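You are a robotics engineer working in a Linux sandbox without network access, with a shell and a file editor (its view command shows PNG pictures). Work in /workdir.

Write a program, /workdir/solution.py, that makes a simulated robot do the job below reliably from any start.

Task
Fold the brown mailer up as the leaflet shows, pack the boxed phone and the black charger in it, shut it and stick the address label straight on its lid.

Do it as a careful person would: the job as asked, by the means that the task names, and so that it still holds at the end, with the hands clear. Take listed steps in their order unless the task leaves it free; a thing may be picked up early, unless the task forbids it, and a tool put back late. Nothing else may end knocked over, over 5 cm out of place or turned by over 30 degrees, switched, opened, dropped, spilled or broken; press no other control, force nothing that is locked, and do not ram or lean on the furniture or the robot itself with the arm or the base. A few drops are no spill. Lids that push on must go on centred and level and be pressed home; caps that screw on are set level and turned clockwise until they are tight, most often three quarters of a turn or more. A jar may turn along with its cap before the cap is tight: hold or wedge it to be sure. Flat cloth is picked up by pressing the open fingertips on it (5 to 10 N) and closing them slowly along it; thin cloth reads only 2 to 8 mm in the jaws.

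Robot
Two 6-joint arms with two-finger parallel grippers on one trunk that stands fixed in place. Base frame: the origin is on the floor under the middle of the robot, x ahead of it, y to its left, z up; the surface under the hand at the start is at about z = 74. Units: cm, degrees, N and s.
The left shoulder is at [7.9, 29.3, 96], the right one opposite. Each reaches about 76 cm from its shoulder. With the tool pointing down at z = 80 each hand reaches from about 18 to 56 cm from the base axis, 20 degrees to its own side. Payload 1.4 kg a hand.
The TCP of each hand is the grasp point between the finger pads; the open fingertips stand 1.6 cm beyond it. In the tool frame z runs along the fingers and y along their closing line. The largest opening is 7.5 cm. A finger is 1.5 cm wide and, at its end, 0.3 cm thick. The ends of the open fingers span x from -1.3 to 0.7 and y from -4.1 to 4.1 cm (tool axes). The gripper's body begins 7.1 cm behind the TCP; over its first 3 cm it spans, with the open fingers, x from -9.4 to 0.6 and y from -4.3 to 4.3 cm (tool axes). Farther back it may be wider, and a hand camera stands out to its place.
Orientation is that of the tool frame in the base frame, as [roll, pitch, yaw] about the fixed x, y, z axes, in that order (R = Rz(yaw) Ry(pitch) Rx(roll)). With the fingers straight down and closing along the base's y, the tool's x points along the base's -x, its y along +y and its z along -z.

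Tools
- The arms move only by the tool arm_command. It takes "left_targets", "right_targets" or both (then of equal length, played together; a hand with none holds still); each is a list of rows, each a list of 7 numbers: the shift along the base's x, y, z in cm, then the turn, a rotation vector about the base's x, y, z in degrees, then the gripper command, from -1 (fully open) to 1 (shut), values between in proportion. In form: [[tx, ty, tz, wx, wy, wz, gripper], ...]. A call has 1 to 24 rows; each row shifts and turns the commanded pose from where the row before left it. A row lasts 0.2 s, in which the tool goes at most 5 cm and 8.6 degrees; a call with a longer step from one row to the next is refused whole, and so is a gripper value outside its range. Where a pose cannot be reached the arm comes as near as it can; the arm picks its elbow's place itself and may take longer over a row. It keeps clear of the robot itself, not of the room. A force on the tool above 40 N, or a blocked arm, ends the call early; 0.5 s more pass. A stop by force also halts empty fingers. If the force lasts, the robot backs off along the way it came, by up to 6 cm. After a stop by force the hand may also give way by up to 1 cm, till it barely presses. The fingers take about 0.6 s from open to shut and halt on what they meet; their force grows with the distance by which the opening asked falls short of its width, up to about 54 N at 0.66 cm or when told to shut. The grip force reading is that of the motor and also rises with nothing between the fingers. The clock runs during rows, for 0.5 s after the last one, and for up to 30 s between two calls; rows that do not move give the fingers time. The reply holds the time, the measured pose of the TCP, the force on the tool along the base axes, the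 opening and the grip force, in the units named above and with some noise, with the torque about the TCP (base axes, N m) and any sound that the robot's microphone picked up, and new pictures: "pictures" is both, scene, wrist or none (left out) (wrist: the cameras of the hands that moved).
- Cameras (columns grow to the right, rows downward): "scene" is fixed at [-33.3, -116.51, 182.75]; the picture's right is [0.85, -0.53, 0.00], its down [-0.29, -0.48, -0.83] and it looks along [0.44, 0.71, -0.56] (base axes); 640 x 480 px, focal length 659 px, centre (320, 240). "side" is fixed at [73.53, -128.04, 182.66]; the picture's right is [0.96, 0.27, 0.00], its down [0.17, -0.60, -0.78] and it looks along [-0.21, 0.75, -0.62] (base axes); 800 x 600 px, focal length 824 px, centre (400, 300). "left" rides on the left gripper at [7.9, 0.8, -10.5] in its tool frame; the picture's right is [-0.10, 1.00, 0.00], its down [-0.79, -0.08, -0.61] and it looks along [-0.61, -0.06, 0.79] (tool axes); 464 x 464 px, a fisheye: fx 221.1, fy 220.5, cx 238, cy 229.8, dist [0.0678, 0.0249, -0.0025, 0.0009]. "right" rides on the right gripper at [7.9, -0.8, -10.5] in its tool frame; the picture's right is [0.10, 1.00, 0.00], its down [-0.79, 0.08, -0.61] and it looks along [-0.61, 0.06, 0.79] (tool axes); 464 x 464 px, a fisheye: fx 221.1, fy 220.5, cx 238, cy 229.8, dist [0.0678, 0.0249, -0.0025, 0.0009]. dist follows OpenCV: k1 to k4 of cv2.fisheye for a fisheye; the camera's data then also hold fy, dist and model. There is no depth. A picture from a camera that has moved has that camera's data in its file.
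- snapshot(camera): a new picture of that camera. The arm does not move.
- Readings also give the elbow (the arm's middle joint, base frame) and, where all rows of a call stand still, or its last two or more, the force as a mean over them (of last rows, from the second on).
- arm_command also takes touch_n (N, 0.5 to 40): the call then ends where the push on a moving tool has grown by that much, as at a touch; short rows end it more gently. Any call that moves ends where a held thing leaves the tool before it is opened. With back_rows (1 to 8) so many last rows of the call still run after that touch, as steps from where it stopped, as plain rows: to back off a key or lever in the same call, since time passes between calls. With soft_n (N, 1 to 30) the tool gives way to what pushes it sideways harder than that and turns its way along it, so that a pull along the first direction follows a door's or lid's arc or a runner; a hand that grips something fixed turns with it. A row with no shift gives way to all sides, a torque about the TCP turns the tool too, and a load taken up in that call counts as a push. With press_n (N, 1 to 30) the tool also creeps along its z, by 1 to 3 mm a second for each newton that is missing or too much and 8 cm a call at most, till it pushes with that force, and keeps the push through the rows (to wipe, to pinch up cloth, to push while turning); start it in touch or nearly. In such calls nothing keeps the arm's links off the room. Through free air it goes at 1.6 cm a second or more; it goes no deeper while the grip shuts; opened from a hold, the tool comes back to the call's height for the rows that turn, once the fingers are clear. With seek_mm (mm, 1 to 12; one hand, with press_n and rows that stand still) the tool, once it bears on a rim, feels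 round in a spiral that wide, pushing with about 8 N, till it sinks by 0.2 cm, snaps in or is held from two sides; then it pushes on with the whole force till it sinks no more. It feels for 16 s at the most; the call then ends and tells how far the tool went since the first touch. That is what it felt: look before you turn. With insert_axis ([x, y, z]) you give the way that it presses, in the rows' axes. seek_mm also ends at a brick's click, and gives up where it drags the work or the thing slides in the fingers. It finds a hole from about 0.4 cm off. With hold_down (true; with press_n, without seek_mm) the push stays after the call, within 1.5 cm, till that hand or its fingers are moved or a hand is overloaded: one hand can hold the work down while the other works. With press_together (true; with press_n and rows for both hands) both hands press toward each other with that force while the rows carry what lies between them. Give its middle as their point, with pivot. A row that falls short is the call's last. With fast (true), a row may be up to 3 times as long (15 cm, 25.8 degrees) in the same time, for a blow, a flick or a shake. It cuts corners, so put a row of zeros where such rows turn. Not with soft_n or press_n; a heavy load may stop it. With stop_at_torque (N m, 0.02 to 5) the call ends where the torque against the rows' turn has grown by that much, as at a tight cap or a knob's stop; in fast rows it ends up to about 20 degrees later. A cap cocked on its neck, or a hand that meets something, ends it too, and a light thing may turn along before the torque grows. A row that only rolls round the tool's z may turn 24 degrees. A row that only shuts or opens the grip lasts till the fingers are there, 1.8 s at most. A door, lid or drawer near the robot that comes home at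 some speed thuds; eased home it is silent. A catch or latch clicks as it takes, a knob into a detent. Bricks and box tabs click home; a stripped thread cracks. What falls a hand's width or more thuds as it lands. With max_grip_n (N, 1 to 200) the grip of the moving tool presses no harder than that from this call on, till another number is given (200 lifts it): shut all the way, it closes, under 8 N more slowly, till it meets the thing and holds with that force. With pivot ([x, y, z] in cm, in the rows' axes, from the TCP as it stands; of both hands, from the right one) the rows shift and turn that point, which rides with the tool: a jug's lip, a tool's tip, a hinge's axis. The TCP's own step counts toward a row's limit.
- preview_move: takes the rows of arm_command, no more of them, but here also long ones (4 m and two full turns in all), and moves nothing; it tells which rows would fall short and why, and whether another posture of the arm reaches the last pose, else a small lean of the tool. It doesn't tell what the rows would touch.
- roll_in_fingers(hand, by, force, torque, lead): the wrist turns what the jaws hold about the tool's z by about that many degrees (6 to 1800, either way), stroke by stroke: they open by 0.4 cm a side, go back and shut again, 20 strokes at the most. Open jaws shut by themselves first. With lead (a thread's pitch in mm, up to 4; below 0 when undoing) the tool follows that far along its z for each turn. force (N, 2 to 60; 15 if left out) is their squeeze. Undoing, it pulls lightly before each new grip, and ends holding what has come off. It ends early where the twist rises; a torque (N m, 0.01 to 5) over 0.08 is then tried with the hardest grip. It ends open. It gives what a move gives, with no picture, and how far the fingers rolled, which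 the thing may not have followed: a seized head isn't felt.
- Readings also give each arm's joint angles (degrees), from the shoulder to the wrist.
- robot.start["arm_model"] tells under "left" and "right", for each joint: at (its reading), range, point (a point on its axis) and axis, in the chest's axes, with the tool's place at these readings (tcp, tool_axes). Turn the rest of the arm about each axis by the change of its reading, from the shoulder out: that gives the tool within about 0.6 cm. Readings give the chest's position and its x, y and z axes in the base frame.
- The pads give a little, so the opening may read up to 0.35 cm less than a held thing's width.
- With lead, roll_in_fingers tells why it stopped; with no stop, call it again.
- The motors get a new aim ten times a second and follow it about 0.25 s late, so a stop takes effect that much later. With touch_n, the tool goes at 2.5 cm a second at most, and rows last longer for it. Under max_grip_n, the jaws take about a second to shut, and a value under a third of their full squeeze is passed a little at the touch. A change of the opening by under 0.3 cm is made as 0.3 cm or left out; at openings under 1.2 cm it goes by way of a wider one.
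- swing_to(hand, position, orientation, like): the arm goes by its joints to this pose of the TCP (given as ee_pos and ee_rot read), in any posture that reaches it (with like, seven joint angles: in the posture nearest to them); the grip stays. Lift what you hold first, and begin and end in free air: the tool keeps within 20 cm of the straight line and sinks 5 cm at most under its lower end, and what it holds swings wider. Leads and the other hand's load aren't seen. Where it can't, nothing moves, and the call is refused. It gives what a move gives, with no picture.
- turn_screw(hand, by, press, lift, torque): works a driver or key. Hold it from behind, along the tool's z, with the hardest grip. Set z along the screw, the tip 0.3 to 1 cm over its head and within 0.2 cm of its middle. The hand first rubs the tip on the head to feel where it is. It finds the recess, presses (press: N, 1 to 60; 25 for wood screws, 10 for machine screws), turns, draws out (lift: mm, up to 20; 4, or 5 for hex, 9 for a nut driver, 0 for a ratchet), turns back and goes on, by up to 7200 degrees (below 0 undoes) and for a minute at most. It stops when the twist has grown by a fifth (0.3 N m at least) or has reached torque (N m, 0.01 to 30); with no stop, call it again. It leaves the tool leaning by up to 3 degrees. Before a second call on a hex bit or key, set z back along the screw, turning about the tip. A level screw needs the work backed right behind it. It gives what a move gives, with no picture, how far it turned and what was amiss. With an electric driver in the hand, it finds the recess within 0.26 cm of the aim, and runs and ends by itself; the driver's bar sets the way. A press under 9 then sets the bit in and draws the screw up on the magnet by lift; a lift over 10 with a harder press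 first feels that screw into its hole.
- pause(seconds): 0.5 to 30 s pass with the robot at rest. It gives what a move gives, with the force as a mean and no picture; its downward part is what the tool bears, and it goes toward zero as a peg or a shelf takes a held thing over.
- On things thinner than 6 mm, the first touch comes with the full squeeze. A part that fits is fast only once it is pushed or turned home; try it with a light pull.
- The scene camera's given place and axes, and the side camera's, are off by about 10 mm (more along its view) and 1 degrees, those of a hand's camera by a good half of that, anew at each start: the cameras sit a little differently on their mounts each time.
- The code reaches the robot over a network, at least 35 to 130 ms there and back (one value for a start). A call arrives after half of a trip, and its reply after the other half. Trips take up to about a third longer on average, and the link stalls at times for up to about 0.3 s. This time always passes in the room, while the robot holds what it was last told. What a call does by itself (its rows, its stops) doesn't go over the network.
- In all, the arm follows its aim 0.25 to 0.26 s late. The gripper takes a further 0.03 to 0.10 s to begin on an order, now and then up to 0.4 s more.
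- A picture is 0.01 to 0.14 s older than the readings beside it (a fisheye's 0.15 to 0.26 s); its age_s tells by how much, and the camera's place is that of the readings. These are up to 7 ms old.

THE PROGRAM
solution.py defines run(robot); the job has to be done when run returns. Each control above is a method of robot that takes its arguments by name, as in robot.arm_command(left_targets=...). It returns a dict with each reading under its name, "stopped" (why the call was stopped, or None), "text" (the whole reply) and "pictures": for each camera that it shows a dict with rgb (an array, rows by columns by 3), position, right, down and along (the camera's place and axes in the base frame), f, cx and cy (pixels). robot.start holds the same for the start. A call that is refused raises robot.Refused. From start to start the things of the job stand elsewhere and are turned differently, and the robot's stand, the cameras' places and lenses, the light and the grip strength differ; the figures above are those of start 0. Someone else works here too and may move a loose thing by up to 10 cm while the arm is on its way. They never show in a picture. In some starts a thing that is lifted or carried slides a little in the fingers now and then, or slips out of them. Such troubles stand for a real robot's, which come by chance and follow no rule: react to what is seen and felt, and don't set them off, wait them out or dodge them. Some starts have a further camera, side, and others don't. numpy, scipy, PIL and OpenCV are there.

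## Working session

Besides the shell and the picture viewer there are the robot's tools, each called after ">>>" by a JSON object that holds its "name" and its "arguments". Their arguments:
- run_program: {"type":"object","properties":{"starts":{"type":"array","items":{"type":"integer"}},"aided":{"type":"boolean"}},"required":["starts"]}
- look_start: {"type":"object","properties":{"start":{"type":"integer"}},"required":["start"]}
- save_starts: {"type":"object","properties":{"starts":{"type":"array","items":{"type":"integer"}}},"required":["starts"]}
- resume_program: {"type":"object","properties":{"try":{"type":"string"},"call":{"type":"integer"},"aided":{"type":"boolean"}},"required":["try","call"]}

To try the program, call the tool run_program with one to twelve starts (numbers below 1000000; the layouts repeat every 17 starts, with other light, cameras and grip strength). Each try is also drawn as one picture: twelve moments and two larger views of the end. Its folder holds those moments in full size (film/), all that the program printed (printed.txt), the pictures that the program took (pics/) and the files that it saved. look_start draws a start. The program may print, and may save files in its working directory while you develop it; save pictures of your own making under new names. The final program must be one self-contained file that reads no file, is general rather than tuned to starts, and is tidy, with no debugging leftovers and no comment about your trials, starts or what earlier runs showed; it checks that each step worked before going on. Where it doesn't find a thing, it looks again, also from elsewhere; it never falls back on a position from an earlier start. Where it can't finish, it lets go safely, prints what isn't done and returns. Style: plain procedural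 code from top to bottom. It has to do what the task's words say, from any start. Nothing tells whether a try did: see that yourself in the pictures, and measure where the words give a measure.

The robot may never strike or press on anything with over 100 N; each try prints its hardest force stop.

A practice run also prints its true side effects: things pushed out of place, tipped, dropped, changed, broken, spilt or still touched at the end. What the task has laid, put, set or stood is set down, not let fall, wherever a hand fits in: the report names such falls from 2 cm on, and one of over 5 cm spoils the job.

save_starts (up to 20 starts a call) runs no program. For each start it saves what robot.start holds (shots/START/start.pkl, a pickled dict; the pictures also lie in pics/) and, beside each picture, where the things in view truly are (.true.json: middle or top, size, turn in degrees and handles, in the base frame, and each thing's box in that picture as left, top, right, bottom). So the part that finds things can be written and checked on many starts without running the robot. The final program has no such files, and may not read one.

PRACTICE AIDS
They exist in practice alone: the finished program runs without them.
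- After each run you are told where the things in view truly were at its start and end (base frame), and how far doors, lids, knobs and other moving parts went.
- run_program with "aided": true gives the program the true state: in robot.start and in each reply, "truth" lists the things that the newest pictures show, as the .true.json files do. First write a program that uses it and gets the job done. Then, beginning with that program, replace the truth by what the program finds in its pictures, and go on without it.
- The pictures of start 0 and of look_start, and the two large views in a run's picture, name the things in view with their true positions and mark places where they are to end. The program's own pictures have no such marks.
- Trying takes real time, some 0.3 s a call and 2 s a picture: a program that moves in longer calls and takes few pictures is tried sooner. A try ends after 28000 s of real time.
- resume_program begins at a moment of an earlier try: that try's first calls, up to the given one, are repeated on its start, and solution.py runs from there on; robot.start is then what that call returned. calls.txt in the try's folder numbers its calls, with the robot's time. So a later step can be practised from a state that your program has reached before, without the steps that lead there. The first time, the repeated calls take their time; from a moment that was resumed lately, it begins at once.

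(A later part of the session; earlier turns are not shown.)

```bash
cd /workdir; sed -n 1,420p solution.py
```

```text
import re
from functools import partial
from itertools import product
from types import SimpleNamespace

import cv2
import numpy as np

HANDS = ('left', 'right')
SIDE = {'left': 1, 'right': -1}
OTHER = {'left': 'right', 'right': 'left'}
TABLE = 74.0
UP = np.array([0., 0., 1.])

S = SimpleNamespace()


# ---------------------------------------------------------------- rotations

def vec(*values):
    return np.array(values, float)


def unit(v):
    return v / (np.linalg.norm(v, axis=-1, keepdims=True) + 1e-12)


def cos_sin(degrees):
    return np.cos(np.radians(degrees)), np.sin(np.radians(degrees))


def rot(w):
    """The matrix of a rotation vector in degrees."""
    return cv2.Rodrigues(np.radians(np.asarray(w, float)))[0]


def rotvec(R):
    return np.degrees(cv2.Rodrigues(np.ascontiguousarray(R))[0].ravel())


def rot_x(a):
    return rot((a, 0, 0))


def rot_y(a):
    return rot((0, a, 0))


def rot_z(a):
    return rot((0, 0, a))


def heading(R):
    return float(np.degrees(np.arctan2(R[1, 0], R[0, 0])))


def slope(direction):
    """By how many degrees a direction points below the level."""
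    return float(np.degrees(np.arcsin(-direction[2])))


def wrapped(angle, period=360):
    return (angle + period / 2) % period - period / 2


def tool_axes(along, camera_side):
    """The tool's frame from the way its fingers point and the side its camera is on."""
    z = unit(vec(*along))
    x = unit(vec(*camera_side) - z * (z @ camera_side))
    return np.array([x, np.cross(z, x), z]).T


class Trouble(Exception):
    """A step did not go as planned."""


# ---------------------------------------------------------------- the arms

JOINTS = [0, 1, 3, 4, 5, 6]
STIFFNESS = vec(72, 70, 80, 12, 10.5, 10.5)  # N m per radian
TIP = 1.6
OPEN = 7.5
STAND = vec(15.1, 86)  # the front and the top of the robot's stand
GRIPPER = np.array([(x, side * y, z, radius) for side in (1, -1) for x, y, z, radius in (
    (0.3, 4.1, -0.4, 1.7), (9.1, 0, -12.5, 1.9), (-7.6, 3.3, -7, 4.1), (-0.5, 5.1, -6, 2.5), (-3.4, 0, -13.4, 3.5),
    (-2.8, 0, -17.9, 4), (-8, 0, -11.8, 2.4))])  # the balls that the robot keeps off itself, in the tool's frame


def set_up(robot):
    start = robot.start
    S.robot, S.reading, S.heard, S.holder, S.carried, S.locked = robot, start, '', None, None, set()
    S.arm, S.error, S.command, S.things, S.astray = {}, {}, {}, {}, dict.fromkeys(HANDS, False)
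    for hand in HANDS:
        model, chest = start['arm_model'][hand], vec(*start['chest position'])
        u, _, vt = np.linalg.svd(np.array(model['tool_axes']).T)
        S.arm[hand] = SimpleNamespace(
            zero=np.array(model['at'])[JOINTS], limits=(np.array(model['range'])[JOINTS] + (1, -1)).T,
            points=np.array(model['point'])[JOINTS] + chest, axes=unit(np.array(model['axis'])[JOINTS]),
            tcp=chest + model['tcp'], R=u @ vt)
        S.error[hand] = np.zeros(15)  # joint offsets, shift of the shoulder, shift and turn of the camera
        S.command[hand] = (*read_pose(hand), read_opening(hand))


def read_pose(hand):
    roll, pitch, yaw = S.reading[hand + '_ee_rot']
    return vec(*S.reading[hand + '_ee_pos']), rot_z(yaw) @ rot_y(pitch) @ rot_x(roll)


def read_joints(hand):
    return np.array(S.reading[hand + '_joint angles'], float)[JOINTS]


def read_opening(hand):
    return float(np.clip(S.reading[hand + '_gripper_width'], 0, OPEN))


def forward(hand, q):
    """TCP, tool frame, joint places and joint axes at these joint angles."""
    arm = S.arm[hand]
    R, t, points, axes = np.eye(3), np.zeros(3), [], []
    for point, axis, angle in zip(arm.points, arm.axes, q - arm.zero):
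        points.append(R @ point + t)
        axes.append(R @ axis)
        R = R @ rot(axis * angle)
        t = points[-1] - R @ point
    return R @ arm.tcp + t, R @ arm.R, np.array(points), np.array(axes)


def inverse(hand, point, R, lever):
    """The joint readings that truly put the end of a lever in the tool's frame on a point. Where the
    joints cannot give the frame R as well, the tool leans. Also returns the misses in cm and degrees."""
    arm, offset, point = S.arm[hand], S.error[hand][:6], point - S.error[hand][6:9]
    q = arm.zero.copy()
    for weight in [15] * 20 + [3] * 15 + [1.5] * 10:
        tcp, frame, points, axes = forward(hand, q + offset)
        end, twist = tcp + frame @ lever, rotvec(R @ frame.T)
        miss = np.r_[point - end, weight * np.radians(twist)]
        if np.linalg.norm(miss) < 0.01:
            break
        J = np.r_[np.cross(axes, end - points).T, weight * axes.T]
        J[:, np.where(J.T @ miss > 0, q >= arm.limits[1], q <= arm.limits[0])] = 0
        step = np.degrees(np.linalg.solve(J.T @ J + 0.3 * np.eye(6), J.T @ miss))
        q = np.clip(q + step * 25 / max(25, abs(step).max()), *arm.limits)
    return q, np.linalg.norm(miss[:3]), np.linalg.norm(twist)


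def corrected(hand, q, p, R, error):
    """Where the tool truly is when it is read at (p, R)."""
    read, true = forward(hand, q), forward(hand, q + error[:6])
    return p + true[0] - read[0] + error[6:9], true[1] @ read[1].T @ R


def true_pose(hand):
    return corrected(hand, read_joints(hand), *read_pose(hand), S.error[hand])


def wound_up(hand, q, point, force):
    """The joint angles to ask for so that the soft arm stands at q and pushes on a point with a force."""
    _, _, points, axes = forward(hand, q + S.error[hand][:6])
    torque = np.cross(axes, point - points) @ force / 100
    return np.clip(q + np.degrees(torque / STIFFNESS), *S.arm[hand].limits)


def goal(hand, point, R, opening=0., finger=0., force=None, give=22):
    """The command that puts a fingertip (finger = 1 or -1 along the tool's y, 0 for between the two)
    on a point, pushing with `force`. The tool leans by up to `give` degrees if it must."""
    q, miss, lean = inverse(hand, point, R, vec(0, finger * opening / 2, TIP))
    if miss > 0.5 or lean > give:
        raise Trouble(f'the {hand} hand cannot reach {np.round(point)}')
    return *forward(hand, q if force is None else wound_up(hand, q, point, force))[:2], opening


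def bearing_on(hand, point, force):
    """The hand's command, changed so that what it holds pushes on a point with that much more force."""
    q, (p, R, opening) = read_joints(hand), S.command[hand]
    now, then = forward(hand, q), forward(hand, wound_up(hand, q, point, force))
    return p + then[0] - now[0], then[1] @ now[1].T @ R, opening


def shifted(command, shift, opening=None):
    return command[0] + shift, command[1], command[2] if opening is None else opening


def turned(command, pivot, turn):
    return pivot + rot(turn) @ (command[0] - pivot), rot(turn) @ command[1], command[2]


def stand_gap(command):
    """How far the gripper keeps from the robot's own stand."""
    centres = command[0] + GRIPPER[:, :3] @ command[1].T
    beyond = centres[:, ::2] - STAND
    return (np.linalg.norm(np.maximum(beyond, 0), axis=1) + np.minimum(beyond.max(1), 0) - GRIPPER[:, 3]).min()


def off_the_stand(command):
    for _ in range(20):
        if stand_gap(command) < 0.6:
            command = turned(command, command[0] + command[1][:, 2] * TIP, (0, 2, 0))
    return command


def toward(start, end, distance, angle):
    """The command that leaves `start` for `end` by at most so many cm and degrees."""
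    shift, twist = end[0] - start[0], rotvec(end[1] @ start[1].T)
    shift = unit(shift) * min(distance, np.linalg.norm(shift))
    twist = unit(twist) * min(angle, np.linalg.norm(twist))
    return start[0] + shift, rot(twist) @ start[1], end[2]


def apart(a, b):
    return vec(np.linalg.norm(b[0] - a[0]), np.linalg.norm(rotvec(b[1] @ a[1].T)))


def rows_along(start, way, speed, turn):
    """Commands at most `speed` cm and `turn` degrees apart that lead through a list of commands."""
    rows = []
    for a, b in zip([start] + way, way):
        count = max(1, int(np.ceil(max(apart(a, b) / (speed, turn)))))
        rows += [off_the_stand(toward(a, b, *apart(a, b) * k / count)) for k in range(1, count + 1)]
    return rows


def play(ways, options):
    """Sends one call's rows, keeps track of the commanded poses and returns how many rows ran."""
    sent, targets = {hand: [S.command[hand]] for hand in ways}, {}
    for hand, rows in sent.items():
        for wanted in ways[hand]:
            rows.append(toward(rows[-1], wanted, 4.95, 8.55))
        targets[hand + '_targets'] = [
            [*map(float, b[0] - a[0]), *map(float, rotvec(b[1] @ a[1].T)), float(1 - 2 * b[2] / OPEN)]
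            for a, b in zip(rows, rows[1:])]
    S.reading = S.robot.arm_command(**targets, **options)
    S.heard += S.reading.get('heard') or ''
    stopped = S.reading['stopped']
    short = {key.split()[0]: text for key, text in S.reading.items() if 'out of reach' in key}
    ended = re.search(r'row (\d+)', stopped or ''.join(short.values()))
    for hand, rows in sent.items():
        ran = min(int(ended[1]), len(rows) - 1) if ended else len(rows) - 1
        lack = re.search(r'short by ([\d.]+) cm and ([\d.]+)', short.get(hand, ''))
        S.command[hand] = toward(rows[ran], rows[ran - 1], float(lack[1]), float(lack[2]))[:2] + rows[ran][2:] if lack else rows[ran]
        S.astray[hand] |= hand in short
    for hand in HANDS if stopped else ():
        S.command[hand], S.astray[hand] = (*read_pose(hand), S.command[hand][2]), True
    if stopped and 'left the tool' not in stopped:
        raise Trouble(stopped)
    return ran


def move(ways, speed=3., turn=8., rest=0, **options):
    """Leads each hand through its list of commands; `rest` rows at the end stand still."""
    ways = {hand: rows_along(S.command[hand], way, speed, turn) for hand, way in ways.items()}
    count = max(map(len, ways.values())) + rest
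    ways = {hand: way + way[-1:] * (count - len(way)) for hand, way in ways.items()}
    done = 0
    while done < count:
        done += play({hand: way[done:done + 24] for hand, way in ways.items()}, options)
    for hand, way in ways.items():
        if S.astray[hand] and not S.reading['stopped'] and apart(S.command[hand], way[-1])[0] > 3:
            raise Trouble(f'the {hand} hand did not get to its place')


def travel(ways, **options):
    """A quick move that ends in free air, where what the hand sags is made up for from then on."""
    move(ways, speed=4.8, turn=8.2, rest=2, **options)
    for hand in ways:
        command, reading = S.command[hand], (*read_pose(hand), S.command[hand][2])
        lag = apart(command, reading)
        if lag[0] > 3 and not S.astray[hand]:
            raise Trouble(f'the {hand} hand is held up')
        S.command[hand] = toward(command, reading, *lag * (1 if S.astray[hand] else 0.3))
        S.astray[hand] = False


def go(hand, *way, **options):
    move({hand: list(way)}, **options)


def grip(hand, opening, **options):
    go(hand, shifted(S.command[hand], 0, opening), rest=3, **options)


# ---------------------------------------------------------------- cameras

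def project(view, points):
    """Pixels of points given in the base frame."""
    X = (points - view.position) @ view.axes
    radius = np.hypot(X[..., 0], X[..., 1]) + 1e-9
    angle = np.minimum(np.arctan2(radius, X[..., 2]), 1.4)
    bent = angle * np.polyval(view.lens, angle ** 2)
    return view.centre + view.focal * X[..., :2] * (bent / radius)[..., None]


def rays(view, pixels):
    xy = (np.asarray(pixels, float) - view.centre) / view.focal
    bent = np.linalg.norm(xy, axis=-1, keepdims=True) + 1e-9
    angle = bent
    for _ in range(12):
        angle = bent / np.polyval(view.lens, angle ** 2)
    return np.concatenate([np.sin(angle) * xy / bent, np.cos(angle)], -1) @ view.axes.T


def sample(image, pixels):
    flat = pixels.reshape(len(pixels), -1, 2).astype(np.float32)
    values = cv2.remap(image, flat[..., 0], flat[..., 1], cv2.INTER_LINEAR)
    return values.reshape(pixels.shape[:-1] + image.shape[2:])


def disc(radius):
    return cv2.getStructuringElement(cv2.MORPH_ELLIPSE, (2 * radius + 1,) * 2)


def ramp(x, low, high):
    return np.clip((x - low) / (high - low), 0, 1)


def table_grid(height, cell):
    """Points over the bench; rows run along x and columns along y."""
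    xs, ys = np.arange(0, 100, cell), np.arange(-75, 75, cell)
    return np.stack(np.broadcast_arrays(xs[:, None], ys[None], TABLE + height), -1)


def make_view(picture):
    """A hand camera's picture as brightness, brownness and greenness against the bench's wood, all
    logarithmic. `open` is where the hand itself is not; `clear` leaves out other dark things too."""
    u, _, vt = np.linalg.svd(np.array([picture['right'], picture['down'], picture['along']]).T)
    view = SimpleNamespace(
        position=vec(*picture['position']), axes=u @ vt, centre=vec(picture['cx'], picture['cy']),
        focal=vec(picture['f'], picture['fy']), lens=[*picture['dist'][::-1], 1])
    log = np.log(cv2.GaussianBlur(picture['rgb'].astype(np.float32), (0, 0), 0.7) + 4)
    tones = np.dstack([log.mean(2), log[..., 0] - log[..., 2], log[..., 1] - log[..., 2]])
    smooth = cv2.GaussianBlur(tones, (0, 0), 1.5)
    view.open = np.zeros(log.shape[:2], np.float32)
    cv2.circle(view.open[4:-4, 4:-4], np.round(view.centre - 4).astype(int), round(1.22 * picture['f']), 1, -1)
    pixels = project(view, table_grid(0, 1.)[20:70, 35:125])
    bench = sample(smooth, pixels)[sample(view.open, pixels) > 0.9]
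    bench = bench[bench[:, 0] > np.percentile(bench[:, 0], 90) - 0.7]
    wood = np.median(bench[abs(bench[:, 1] - np.percentile(bench[:, 1], 80)) < 0.08], 0)
    view.tones, smooth = tones - wood, smooth - wood
    dark = ((smooth[..., 0] < -0.55) & (smooth[..., 1] < -0.35)).astype(np.uint8)
    view.clear = view.open * (1 - cv2.dilate(cv2.morphologyEx(dark, cv2.MORPH_OPEN, disc(3)), disc(3)))
    return view


# ---------------------------------------------------------------- the mailer's shape
# Mailer frame: origin on the table under the middle of the base, u toward the lid, v to the left.
# The base and the back wall both hinge on the crease between them, which stays on the table.

CARD = 0.3
DEPTH, WIDTH, HEIGHT = 5.39, 9.83, 6.48
EAR_V, WING_V, LID_LENGTH = 9.5, 8.68, 10.52
LID_U = DEPTH + HEIGHT


def symmetric(half, flip):
    return half + [(flip[0] * u, flip[1] * v) for u, v in half[::-1]]


def mailer_panels():
    """name: (parent, direction from the crease outward, distance of the crease, outline)."""
    about_u, about_v = (1, -1), (-1, 1)
    ear = [(5.7, EAR_V), (5.7, 14.2), (6.1, 14.6), (10.1, 14.6), (11.55, 12.1), (11.7, EAR_V)]
    wing = [(12.2, WING_V), (12.45, 10.0), (13.35, 11.5), (14.7, 12.9), (16.5, 14.27), (19.75, 14.27),
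            (21.7, WING_V)]
    panels = {
        'base': (None, (-1, 0), -DEPTH, symmetric([(-DEPTH, WIDTH), (DEPTH, WIDTH)], about_u)),
        'front': ('base', (-1, 0), DEPTH, symmetric(
            [(-DEPTH, EAR_V), (-LID_U, EAR_V), (-LID_U, 1.1), (-11.1, 0.8), (-10.8, 0.01)], about_u)),
        'back': (None, (1, 0), DEPTH, symmetric([(DEPTH, EAR_V), (LID_U, EAR_V)], about_u)),
        'lid': ('back', (1, 0), LID_U, symmetric([(LID_U, WING_V), (22.39, WING_V)], about_u)),
        'flap': ('lid', (1, 0), 22.39, symmetric([(22.39, 8.3), (27.0, 8.15), (27.9, 7.6), (28.25, 6.7)], about_u)),
    }
    for hand, side in SIDE.items():
        for name, parent, crease, outline in (
                ('front ear', 'front', EAR_V, [(-u, v) for u, v in ear]),
                ('back ear', 'back', EAR_V, ear),
                ('wing', 'lid', WING_V, wing),
                ('wall', 'base', WIDTH, symmetric([(DEPTH, WIDTH), (DEPTH, 16.33)], about_v)),
                ('rim', hand + ' wall', 16.33, symmetric([(5.0, 16.33), (5.0, 17.0)], about_v)),
                ('liner', hand + ' rim', 17.0, symmetric([(5.0, 17.0), (4.75, 23.42)], about_v))):
            panels[f'{hand} {name}'] = (parent, (0, side), crease, [(u, side * v) for u, v in outline])
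    return panels


PANELS = mailer_panels()
NAMES = list(PANELS)


def hangs_on(name, ancestor):
    return name is not None and (name == ancestor or hangs_on(PANELS[name][0], ancestor))


CARRIED = {ancestor: np.array([hangs_on(name, ancestor) for name in NAMES]) for ancestor in NAMES}


def panel_map():
    """Which panel lies where in the flat blank, 20 cells to the cm; -1 where there is none."""
    cells = np.full((1200, 1200), -1, np.int16)
    for index, (_, _, _, outline) in enumerate(PANELS.values()):
        cv2.fillPoly(cells, [np.round((np.array(outline)[:, ::-1] + 30) * 320).astype(np.int32)], index, shift=4)
    return cells


PANEL_MAP = panel_map()


def panel_at(flat):
    cell = np.clip(np.round((flat[..., :2] + 30) * 20), 0, 1199).astype(int)
    return PANEL_MAP[cell[..., 0], cell[..., 1]]


def mailer_edges():
    """Short pieces of all edges: (panel, middle, half tangent, outward normal, is a crease)."""
    def on_crease(index, point):
        _, out, crease, _ = PANELS[NAMES[index]]
        return index >= 0 and abs(point[:2] @ out - crease) < 0.01

    pieces = []
    for index, (_, _, _, outline) in enumerate(PANELS.values()):
        corners = np.c_[outline, np.zeros(len(outline))]
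        for a, b in zip(corners, np.roll(corners, -1, 0)):
```

```bash
cd /workdir; sed -n 420,900p solution.py
```

```text
        for a, b in zip(corners, np.roll(corners, -1, 0)):
            count = int(round(np.linalg.norm(b - a) / 1.3))
            out = unit(np.cross(b - a, UP)) * np.sign(cv2.contourArea(corners[:, :2].astype(np.float32), True))
            for k in range(count):
                middle = a + (b - a) * (k + 0.5) / count
                if on_crease(index, middle) or not on_crease(panel_at(middle + 0.1 * out), middle):
                    pieces.append((index, middle, (b - a) / count / 2, out, on_crease(index, middle)))
    for u in (-3.4, -2.3, 2.3, 3.4):
        for v, out in ((8.9, 1), (9.45, -1), (-8.9, -1), (-9.45, 1)):
            pieces.append((0, vec(u, v, 0), vec(0.5, 0, 0), vec(0, out, 0), False))
    return [np.array(column) for column in zip(*pieces)]


EDGES = mailer_edges()


def panel_frames(origin, axes, folds):
    """Turn and shift that take each panel from the flat blank to its place."""
    frames = {None: (axes, origin + axes[:, 2] * CARD / 2)}
    for name, (parent, out, crease, _) in PANELS.items():
        R, t = frames[parent]
        out = vec(*out, 0)
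        turn = rot(vec(out[1], -out[0], 0) * folds.get(name, 0))
        frames[name] = (R @ turn, t + R @ (out - turn @ out) * crease)
    return np.array([frames[n][0] for n in NAMES]), np.array([frames[n][1] for n in NAMES])


def placed_edges(origin, axes, folds, eye):
    """The pieces of the mailer's edges that show from a point: (panel, middle, half tangent, normal)."""
    R, t = panel_frames(origin, axes, folds)
    panel, middle, half, out, crease = EDGES
    middle, half, out = (np.einsum('nij,nj->ni', R[panel], x) for x in (middle, half, out))
    middle = middle + t[panel]
    sight = unit(eye - middle)
    facing = np.sum(sight * R[panel, :, 2], 1)
    lift = R[panel, :, 2] * (np.sign(facing) * CARD / 2)[:, None]
    folded = np.array([abs(folds.get(name, 0)) > 45 for name in NAMES])[panel]
    near = ~crease | folded
    far = ~crease & (np.sum(sight * out, 1) > 0.25)
    pick = np.r_[np.flatnonzero(near), np.flatnonzero(far)]
    points = np.r_[(middle + lift * ~crease[:, None])[near], (middle - lift)[far]]
    local, eyes = np.einsum('pnj,pji->pni', points - t[:, None], R), np.einsum('pj,pji->pi', eye - t, R)[:, None]
    share = local[..., 2] / (local[..., 2] - eyes[..., 2] + 1e-9)
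    hidden = (panel_at(local + share[..., None] * (eyes - local)) == np.arange(len(NAMES))[:, None])
    hidden &= (share > 0) & (share < 1) & (abs(local[..., 2]) > 0.2)
    shown = ~hidden.any(0)
    return panel[pick][shown], points[shown], half[pick][shown], out[pick][shown]


# ---------------------------------------------------------------- fitting edges

CHANCE = 0.35  # an edge backed less than this counts against a guess


def edge_marks(view, points, halves, reach, patch=None):
    """Where the picture has edges across each piece, up to `reach` pixels off. Given the image of
    a patch, only where that ends, to the left of the pieces."""
    pixels = project(view, points)
    along = project(view, points + halves) - pixels
    normals = unit(along[:, ::-1] * (1, -1))
    steps = np.arange(-reach - 2, reach + 3)
    grid = (pixels[:, None, None] + normals[:, None, None] * steps[:, None, None]
            + along[:, None, None] * np.linspace(-0.8, 0.8, 5)[:, None])
    profile = sample(view.tones if patch is None else patch, grid).mean(2)
    fall = profile[:, :-2] - profile[:, 2:]
    slope = np.hypot(0.5 * fall[..., 0], 0.9 * fall[..., 1]) if patch is None else np.maximum(0.15 * fall, 0)
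    before, here, after = slope[:, :-2], slope[:, 1:-1], slope[:, 2:]
    clear = sample(view.clear if patch is None else view.open, grid[:, 2:-2, 2]) > 0.5
    strength = np.where((here > before) & (here >= after) & clear, here ** 2 / (here ** 2 + 0.03 ** 2), 0)
    offsets = steps[2:-2] + np.clip((after - before) / (4 * here - 2 * before - 2 * after + 1e-9), -0.5, 0.5)
    weight = clear[:, reach] * np.clip(np.linalg.norm(along, axis=1) / 2 - 0.2, 0, 1)
    return normals, offsets, strength * weight[:, None] ** 0.5, weight


def pose_jacobian(view, points, normals, pivot):
    """How far each piece moves across itself, in pixels, per cm of shift and degree of turn."""
    pixels = project(view, points)
    shift = np.stack([np.sum((project(view, points + 0.01 * e) - pixels) * normals, 1) * 100 for e in np.eye(3)], 1)
    return np.c_[shift, np.radians(np.cross(points - pivot, shift))]


def pull_to_edges(J, offsets, strength, information, gap, widths):
    """The step that best lays the pieces on edges, given a prior that is `gap` away."""
    step = np.zeros(J.shape[1])
    for width in widths:
        weight = strength * np.exp(-0.5 * ((offsets - (J @ step)[:, None]) / width) ** 2)
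        total = weight.sum(1)
        aim = (weight * offsets).sum(1) / (total + 1e-9)
        trust = total / (total + 0.2) / (2 * width) ** 2
        firmness = (J.T * trust) @ J + information
        step = np.linalg.solve(firmness, (J.T * trust) @ aim + information @ gap)
    return step, firmness


def support(offsets, strength, width=1.0):
    return (strength * np.exp(-0.5 * (offsets / width) ** 2)).max(1)


def fit_mailer(views, mailer, pose_slack, camera_slack, fold_slack=None, reach=14):
    """Lays the mailer's edges on those in the pictures. The slacks say how far its pose, each
    camera's pose and the named folds may be off. Returns the mailer and the adjusted views."""
    fold_slack = fold_slack or {}
    free = 6 + len(fold_slack)
    information = np.diag(np.r_[pose_slack, list(fold_slack.values()), np.tile(camera_slack, len(views))] ** -2.)
    views = [SimpleNamespace(**vars(view)) for view in views]
    origin, axes, folds = mailer.origin, mailer.axes, dict(mailer.folds)
    total = np.zeros(len(information))
    for width, last in ((reach / 2.2, reach / 6), (reach / 5, 1.1), (1.3, 0.8), (0.8, 0.8)):
        R, t = panel_frames(origin, axes, folds)
        blocks = []
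        for k, view in enumerate(views):
            panel, points, halves, _ = placed_edges(origin, axes, folds, view.position)
            normals, offsets, strength, weight = edge_marks(view, points, halves, int(2.2 * width + 1.5))
            J = np.zeros((len(points), len(total)))
            J[:, :6] = pose_jacobian(view, points, normals, origin)
            J[:, free + 6 * k:free + 6 * k + 6] = -pose_jacobian(view, points, normals, view.position)
            for column, name in enumerate(fold_slack, 6):
                index, (out_u, out_v), crease = NAMES.index(name), *PANELS[name][1:3]
                hinge, axis = t[index] + R[index] @ vec(out_u, out_v, 0) * crease, R[index] @ vec(out_v, -out_u, 0)
                J[:, column] = np.radians(np.sum(np.cross(axis, points - hinge) * J[:, :3], 1)) * CARRIED[name][panel]
            blocks.append((J, offsets, strength, weight))
        J, offsets, strength, weight = map(np.concatenate, zip(*blocks))
        step, firmness = pull_to_edges(J, offsets, strength, information, -total, np.geomspace(width, last, 6))
        total += step
        origin, axes = origin + step[:3], rot(step[3:6]) @ axes
        for name, change in zip(fold_slack, step[6:]):
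            folds[name] = folds.get(name, 0) + change
        for view, change in zip(views, step[free:].reshape(-1, 6)):
            view.position, view.axes = view.position + change[:3], rot(change[3:]) @ view.axes
    backing = support(offsets, strength)
    return SimpleNamespace(
        origin=origin, axes=axes, folds=folds, firmness=firmness, score=weight @ (backing - CHANCE),
        match=weight @ backing / (weight.sum() + 1e-9), seen=weight.sum()), views


# ---------------------------------------------------------------- finding things

SIZE = {'phone': vec(13.2, 5.8, 1.7), 'charger': vec(4.75, 3.8, 2.1), 'label': vec(9.2, 9.6, 0)}
SURE = {'phone': 0.58, 'charger': 0.48, 'label': 0.45}  # the least score of a true sight
FEEDER_TOP = 7.5
LEVEL = vec(1, 1, 1e-3, 1e-3, 1e-3, 1)  # times a slack: what a thing that lies flat is free to do


def lying(x, y, yaw, height=0.):
    return SimpleNamespace(origin=vec(x, y, TABLE + height), axes=rot_z(yaw), folds={})


def from_above(view, image, height, cell):
    return sample((image * view.open).astype(np.float32), project(view, table_grid(height, cell)))


def patches(view):
    """How much each pixel looks like anything but wood, card or the blue mat; like white; like black."""
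    light, brown, green = view.tones.transpose(2, 0, 1)
    mat = ramp(green, -0.42, -0.5) * ramp(brown, -0.9, -1.1)
    foreign = np.maximum(ramp(brown, -0.15, -0.3), ramp(light, -0.7, -0.9)) * (1 - mat)
    white = ramp(light - 1.5 * brown, 0.45, 0.8) * ramp(light, -0.45, -0.3) * (1 - mat)
    return foreign, white, foreign * ramp(light, -0.15, -0.35)


def likely_places(view, images, stencils, height, cell, yaws, count=1):
    """The best few places (score, x, y, yaw) at each yaw for stencils laid over images seen from above."""
    grid, maps = table_grid(height, cell), [from_above(view, image, height, cell) for image in images]
    cells = np.stack(np.mgrid[-32:33, -32:33], -1) * cell
    places = []
    for yaw in yaws:
        score = sum(cv2.filter2D(layer, -1, stencil.astype(np.float32), borderType=cv2.BORDER_CONSTANT)
                    for layer, stencil in zip(maps, stencils(cells @ rot_z(yaw)[:2, :2])))
        for _ in range(count):
            row, column = np.unravel_index(score.argmax(), score.shape)
            places.append((score[row, column], *grid[row, column, :2], yaw))
            cv2.circle(score, (int(column), int(row)), int(6 / cell), -9, -1)
    return sorted(places, reverse=True)


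def blank_guesses(view):
    """Places where the table shows a patch of the blank's shape that is less brown than the wood."""
    def stencils(cells):
        inside = (panel_at(cells) >= 0).astype(np.float32)
        return inside - cv2.GaussianBlur(inside, (0, 0), 2.5), -0.02 * inside

    brown = view.tones[..., 1]
    images = np.clip(-0.1 - brown, -0.1, 0.1) * (brown > -0.33) * view.clear, (brown < -0.33) * view.clear
    return [lying(*place[1:]) for place in likely_places(view, images, stencils, CARD, 1., range(-180, 180, 6))[:5]]


def box_corners(size):
    return np.array([(x, y, z) for x in (-0.5, 0.5) for y in (-0.5, 0.5) for z in (0, 1)]) * size


def fit_outline(view, patch, corners, thing, slack, widths=(6, 3, 2, 1.5)):
    """Lays the outline of a convex thing on that of a patch, which may be a little too fat or thin."""
    origin, axes, total = thing.origin, thing.axes, np.zeros(7)
    for width in widths:
        points = origin + corners @ axes.T
        hull = points[cv2.convexHull(project(view, points).astype(np.float32), returnPoints=False).ravel()]
        edges = np.roll(hull, -1, 0) - hull
        points = (hull[:, None] + edges[:, None] * np.linspace(0.15, 0.85, 6)[:, None]).reshape(-1, 3)
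        normals, offsets, strength, weight = edge_marks(
            view, points, np.repeat(edges / 14, 6, 0), int(2.2 * width + 2.5), patch)
        J, offsets = np.c_[pose_jacobian(view, points, normals, origin), np.ones(len(points))], offsets - total[6]
        step, _ = pull_to_edges(J, offsets, strength, np.diag(np.r_[slack, 1] ** -2.), -total, [width] * 5)
        origin, axes, total = origin + step[:3], rot(step[3:6]) @ axes, total + step
    return SimpleNamespace(origin=origin, axes=axes, seen=weight.mean(),
                           match=weight @ support(offsets, strength, 1.5) / (weight.sum() + 1e-9))


def find(name, view):
    """The phone, the charger or the label on its feeder, with a score that is near 1 for a good sight.
    The label's x axis points away from the robot, to the end that sticks on the feeder."""
    size, (foreign, white, black) = SIZE[name], patches(view)

    def stencils(cells):
        outside = (abs(cells) - size[:2] / 2).max(-1) - size[2] / 2
        inside, around = outside < -size[2] / 2, (outside > 0.7) & (outside < 2.7)
        return inside / inside.sum(), around / around.sum()

    unshaded = ramp(view.tones[..., 1], -0.15, -0.3)
    images, outlines, turns = {
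        'phone': ((white, -foreign), (foreign,), (0,)),
        'charger': ((black, -unshaded * (0.45 + black)), (foreign, foreign * unshaded), range(0, 180, 30)),
        'label': ((white, np.minimum(black, 0.7) - 2 * white - 0.3), (white,), (0,))}[name]
    foot = FEEDER_TOP if name == 'label' else 0
    places, found = likely_places(view, images, stencils, foot + size[2] * 0.7, 0.5, range(-90, 90, 6), 3), []
    while places and len(found) < 3:
        score, x, y, yaw = places[0]
        places = [place for place in places if np.hypot(place[1] - x, place[2] - y) > 5]
        guesses = [lying(x, y, wrapped(yaw + turn, 90 if name == 'label' else 180), foot) for turn in turns]
        thing = max((fit_outline(view, patch, box_corners(size), guess, LEVEL * vec(2, 2, 1, 1, 1, 15))
                     for patch, guess in product(outlines, guesses)), key=lambda fit: fit.match)
        thing.score = min(score / 0.7, 1) * thing.match * min(thing.seen / 0.45, 1)
        found.append(thing)
    return max(found, key=lambda thing: thing.score)


# ---------------------------------------------------------------- calibration
# The readings miss the true pose by degrees. The fingers, seen by their own camera, give the camera's
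# mount; the flat blank, seen from several postures, gives the offsets of the joints.

ERROR_SLACK = vec(1, 1.3, 1.3, 3.5, 1.4, 3, 0.45, 0.2, 0.2, 0.6, 0.6, 0.6, 0.5, 0.5, 0.5)
VIEW_SLACK = vec(0.15, 0.15, 0.15, 0.3, 0.3, 0.3)
FINGER_Z = vec(0.6, 0, -0.6, -1.2, -2.1, -2.8, -3.5, -4.2, -4.9)
FINGER_THICK = vec(0.23, 0.33, 0.44, 0.55, 0.83, 1.12, 1.41, 1.71, 1.99)


def camera_pose(view, error):
    p, R = corrected(view.hand, view.joints, *view.tool, error)
    return p + R @ (view.mount[0] + error[9:12]), R @ rot(error[12:]) @ view.mount[1]


def photograph(hand):
    view = make_view(S.robot.snapshot(camera=hand)['pictures'][hand])
    p, R = view.tool = read_pose(hand)
    view.hand, view.joints, view.opening = hand, read_joints(hand), read_opening(hand)
    view.mount = R.T @ (view.position - p), R.T @ view.axes
    view.position, view.axes = camera_pose(view, S.error[hand])
    y, z = np.mgrid[-7:7:0.08, -17:1.8:0.08]
    finger = (abs(y) - view.opening / 2 > -0.25 + 0.1 * np.minimum(z, 0)) & (abs(y) - view.opening / 2 < 0.75 - 0.35 * z)
    own = np.where(z > -5.2, finger, abs(y) < max(4.8, 2.7 + view.opening / 2))
    faces = [np.c_[np.full(own.sum(), 0.78), y[own], z[own]]]
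    x, z = np.mgrid[-9.4:0.8:0.08, -7:1.7:0.08]
    pad = x > 1.15 * (z - TIP) - 1.3
    faces += [np.c_[x[pad], np.full(pad.sum(), side * view.opening / 2), z[pad]] for side in (1, -1)]
    p, R = true_pose(hand)
    pixels = project(view, p + np.concatenate(faces) @ R.T)
    covered = np.zeros_like(view.open)
    covered[tuple(np.clip(pixels[:, ::-1].round().astype(int), 0, np.array(covered.shape) - 1).T)] = 1
    view.open *= 1 - cv2.dilate(covered, disc(2))
    view.clear *= view.open
    return view


def finger_marks(view, mount, reach):
    """Edges near the fingers' outline, in a picture whose camera is `mount` off its given place."""
    view = SimpleNamespace(**{**vars(view), 'clear': np.ones_like(view.clear),
                              'position': view.mount[0] + mount[:3], 'axes': rot(mount[3:]) @ view.mount[1]})
    pieces = []
    for sign in (1, -1):
        for z, thick, slope in zip(FINGER_Z, FINGER_THICK, np.gradient(FINGER_THICK, FINGER_Z)):
            pieces.append(((0.78, sign * (view.opening / 2 + thick), z), (0, sign * slope / 4, 0.25), (0, sign, 0)))
        pieces.append(((0.78, sign * (view.opening / 2 + 0.07), 1.1), (0, 0.15, 0), (0, 0, 1)))
    points, halves, outward = (np.array(column, float) for column in zip(*pieces))
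    normals, offsets, strength, _ = edge_marks(view, points, halves, reach)
    pixels = project(view, points)
    light = sample(view.tones, pixels[:, None] + normals[:, None] * np.arange(-reach - 2, reach + 3)[:, None])[..., 0]
    outward = np.sign(np.sum((project(view, points + 0.1 * outward) - pixels) * normals, 1))
    brightening = (light[:, 4:] - light[:, :-4]) * outward[:, None]
    return -pose_jacobian(view, points, normals, view.position), offsets, strength * np.clip(2 * brightening - 0.3, 0, 1)


def fit_mount(views):
    """The camera's true place on the hand, from pictures of the open and the shut fingers."""
    mount, information = np.zeros(6), np.diag(ERROR_SLACK[9:] ** -2.)
    for reach, width, last in ((32, 14, 4), (12, 5, 2), (6, 2, 0.8), (3, 0.8, 0.5)):
        J, offsets, strength = map(np.concatenate, zip(*[finger_marks(view, mount, reach) for view in views]))
        step, firmness = pull_to_edges(J, offsets, strength, information, -mount, np.geomspace(width, last, 8))
        mount += step
    spread = np.linalg.inv(firmness) + np.diag(vec(0.05, 0.05, 0.05, 0.2, 0.2, 0.2) ** 2)
    if support(offsets, strength).mean() < 0.5:
        mount, spread = np.zeros(6), np.diag(ERROR_SLACK[9:] ** 2)
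    return mount, np.linalg.inv(np.linalg.cholesky(spread))


def sight_blank(view):
    """Records where the camera stood as seen from the flat blank, and updates the calibration."""
    def best(guesses):
        still, loose = np.full(6, 1e-3), vec(2, 2, 2, 5, 5, 5)
        fit, cameras = max((fit_mailer([view], guess, still, loose, reach=22) for guess in guesses),
                           key=lambda result: result[0].score)
        return fit_mailer(cameras, fit, still, loose, reach=6)

    fit, (camera,) = best([S.mailer])
    if fit.match < 0.6:
        fit, (camera,) = best([S.mailer] + blank_guesses(view))
    if fit.match < 0.52 or fit.seen < 60:
        return
    turn = view.axes @ camera.axes.T
    place = vec(*(view.position + turn @ (fit.origin - camera.position))[:2], heading(turn @ fit.axes))
    if not S.places or np.linalg.norm((place - S.places[-1]) * (1, 1, 0.5)) > 2 + 6 / len(S.sightings):
        S.places.append(place)
    own = np.kron(np.eye(2), camera.axes)
    spread = own.T @ np.linalg.inv(fit.firmness)[6:, 6:] @ own + np.diag(VIEW_SLACK ** 2) / 2
    S.sightings.append(SimpleNamespace(
        hand=view.hand, joints=view.joints, tool=view.tool, mount=view.mount, place=len(S.places) - 1,
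        position=fit.axes.T @ (camera.position - fit.origin), axes=fit.axes.T @ camera.axes,
        weight=np.linalg.inv(np.linalg.cholesky(spread))))
    solve_calibration()


def solve_calibration():
    """Fits the arms' errors and the blank's places to all sightings so far."""
    def misfit(sighting, values):
        position, axes = camera_pose(sighting, values[:15])
        blank = lying(*values[15:])
        seen = blank.axes @ sighting.axes
        return sighting.weight @ np.r_[(position - blank.origin - blank.axes @ sighting.position) @ seen,
                                       rotvec(seen.T @ axes)]

    x = np.concatenate([S.error[hand] for hand in HANDS] + S.places)
    prior, aim = np.eye(len(x)) * 1e-3, x.copy()
    for k, hand in enumerate(HANDS):
        mount, weight = S.mount[hand]
        own = slice(15 * k, 15 * k + 15)
        prior[own, own] = np.diag(np.r_[ERROR_SLACK[:9] ** -2., np.zeros(6)])
        prior[own, own][9:, 9:] = weight.T @ weight
        aim[own] = np.r_[np.zeros(9), mount]
    for round_ in range(5):
        firmness, pull = prior.copy(), prior @ (aim - x)
        for sighting in S.sightings:
            index = np.r_[15 * HANDS.index(sighting.hand) + np.arange(15), 30 + 3 * sighting.place + np.arange(3)]
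            miss = misfit(sighting, x[index])
            J = np.stack([misfit(sighting, x[index] + 0.01 * e) - miss for e in np.eye(18)], 1) * 100
            trust = 1 / (1 + miss @ miss / 25) if round_ > 1 else 1
            firmness[np.ix_(index, index)] += trust * J.T @ J
            pull[index] -= trust * J.T @ miss
        x = x + np.linalg.solve(firmness, pull)
    S.error = {'left': x[:15], 'right': x[15:30]}
    S.places = list(x[30:].reshape(-1, 3))
    S.mailer = lying(*S.places[-1])


# ---------------------------------------------------------------- poses
# Poses are written for the left hand in the mailer's frame and mirrored for the right hand.

FRONT, BACK, OUT, IN = (-1, 0, 0), (1, 0, 0), (0, 1, 0), (0, -1, 0)
ROOM = lying(0, 0, 0)


def lean(forward=0., inward=0.):
    """The way the fingers point when they lean from straight down."""
    return vec(np.tan(np.radians(forward)), -np.tan(np.radians(inward)), -1)


def mirrored(hand, frame=None):
    frame = frame or S.mailer
    return vec(*frame.origin[:2], TABLE), rot_z(heading(frame.axes)) * (1, SIDE[hand], 1)


def aim(hand, point, along, camera=FRONT, opening=0., finger=None, force=None, frame=None):
    """The command that puts a fingertip, the one toward `finger` if given, on a point."""
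    origin, axes = mirrored(hand, frame)
    R = tool_axes(axes @ along, axes @ camera)
    sign = 0 if finger is None else np.sign(R[:, 1] @ axes @ finger)
    return goal(hand, origin + axes @ point, R, opening, sign, None if force is None else axes @ force)


def fingertip(hand, finger=None):
    origin, axes = mirrored(hand)
    p, R = true_pose(hand)
    sign = 0 if finger is None else np.sign(R[:, 1] @ axes @ finger)
    return (p + R @ vec(0, sign * read_opening(hand) / 2, TIP) - origin) @ axes


def above(command, height):
    return shifted(command, UP * height)


def rise(*hands, height=14.):
    """Eases off whatever the hands push on and takes the fingertips straight up to a height."""
    here = {hand: (*read_pose(hand), S.command[hand][2]) for hand in hands}
    move({hand: [pose, above(pose, max(height - fingertip(hand)[2], 0))] for hand, pose in here.items()})


def holds(hand):
    return S.holder == hand and read_opening(hand) > 0.08


def let_go(hand):
    """Eases off, opens the jaws if there is card in them and draws them back."""
    go(hand, (*read_pose(hand), S.command[hand][2]), speed=1.5)
    if 0.08 < read_opening(hand) < 4:
        grip(hand, 4)
    go(hand, shifted(S.command[hand], UP * 2 - S.command[hand][1][:, 2] * 7))
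    S.holder = None if S.holder == hand else S.holder


def press(spots, newtons):
    """Each hand comes down with shut jaws on its spot (point, way of the fingers) and stays pressing."""
    ways = {hand: [aim(hand, *spot, force=-UP * push) for push in (0, min(4, newtons), newtons)]
            for hand, spot in spots.items()}
    travel({hand: [above(way[0], 12), above(way[0], 3)] for hand, way in ways.items()})
    move(ways, speed=0.8, rest=1)


# ---------------------------------------------------------------- the survey

OUTLOOKS = (((34, 17, 23), lean(8, 6)), ((42, 31, 24), lean(22, 0)), ((36, 31, 20), lean(12, 0)))
POSTURES = (((44, 12, 14), lean(15, 10), FRONT), ((46, 10, 12), lean(35, 0), FRONT),
            ((30, 10, 12), lean(-10, 15), FRONT), ((35, 14, 12), lean(0, 0), (-0.5, -0.8, 0)),
            ((33, 15, 14), lean(0, 20), (-0.6, 0.8, 0)), ((38, 6, 11), lean(20, 28), OUT),
            ((36, 14, 13), lean(10, 50), OUT), ((28, 6, 10), lean(15, 28), OUT))


def park(*hands):
    travel({hand: [aim(hand, *OUTLOOKS[-1], frame=ROOM)] for hand in hands})


def survey():
    """Calibrates both arms and maps the bench."""
    S.mailer, S.sightings, S.places, S.things = lying(36, 0, 0), [], [], {}
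    pictures = {hand: [] for hand in HANDS}
    for opening in (OPEN, 0):
        travel({hand: [aim(hand, *OUTLOOKS[0], opening=opening, frame=ROOM)] * 3 for hand in HANDS})
        for hand in HANDS:
            pictures[hand].append(photograph(hand))
    S.mount = {hand: fit_mount(pictures[hand]) for hand in HANDS}
    views = []
    for hand in HANDS:
        S.error[hand][9:] = S.mount[hand][0]
    for outlook in OUTLOOKS:
        travel({hand: [aim(hand, *outlook, frame=ROOM)] for hand in HANDS})
        for hand in HANDS:
            views.append(photograph(hand))
            sight_blank(views[-1])
    for hand in HANDS:
        for posture in POSTURES:
            travel({hand: [aim(hand, *posture, frame=ROOM)]})
            views.append(photograph(hand))
            sight_blank(views[-1])
        park(hand)
    if min(sum(sighting.hand == hand for sighting in S.sightings) for hand in HANDS) < 3:
        raise Trouble('the flat mailer was not found')
    for view in views:
        view.position, view.axes = camera_pose(view, S.error[view.hand])
    wide = views[:2 * len(OUTLOOKS)]
    S.wood = np.max([from_above(view, abs(view.tones[..., 1]) < 0.25, 0, 1.) for view in wide], 0) > 0.5
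    S.mat = np.max([from_above(view, view.tones[..., 2] < -0.45, 0, 1.) for view in wide], 0) > 0.5
    for name, batch in product(SIZE, (wide, views[len(wide):])):
        if name not in S.things:
            best = max((find(name, view) for view in batch), key=lambda thing: thing.score)
            if best.score > SURE[name]:
                S.things[name] = best


def things_found():
    return len(S.things) == len(SIZE)


# ---------------------------------------------------------------- looking at the mailer

LOOKOUT = ((-3, 17, 19), lean(8, 6))
```

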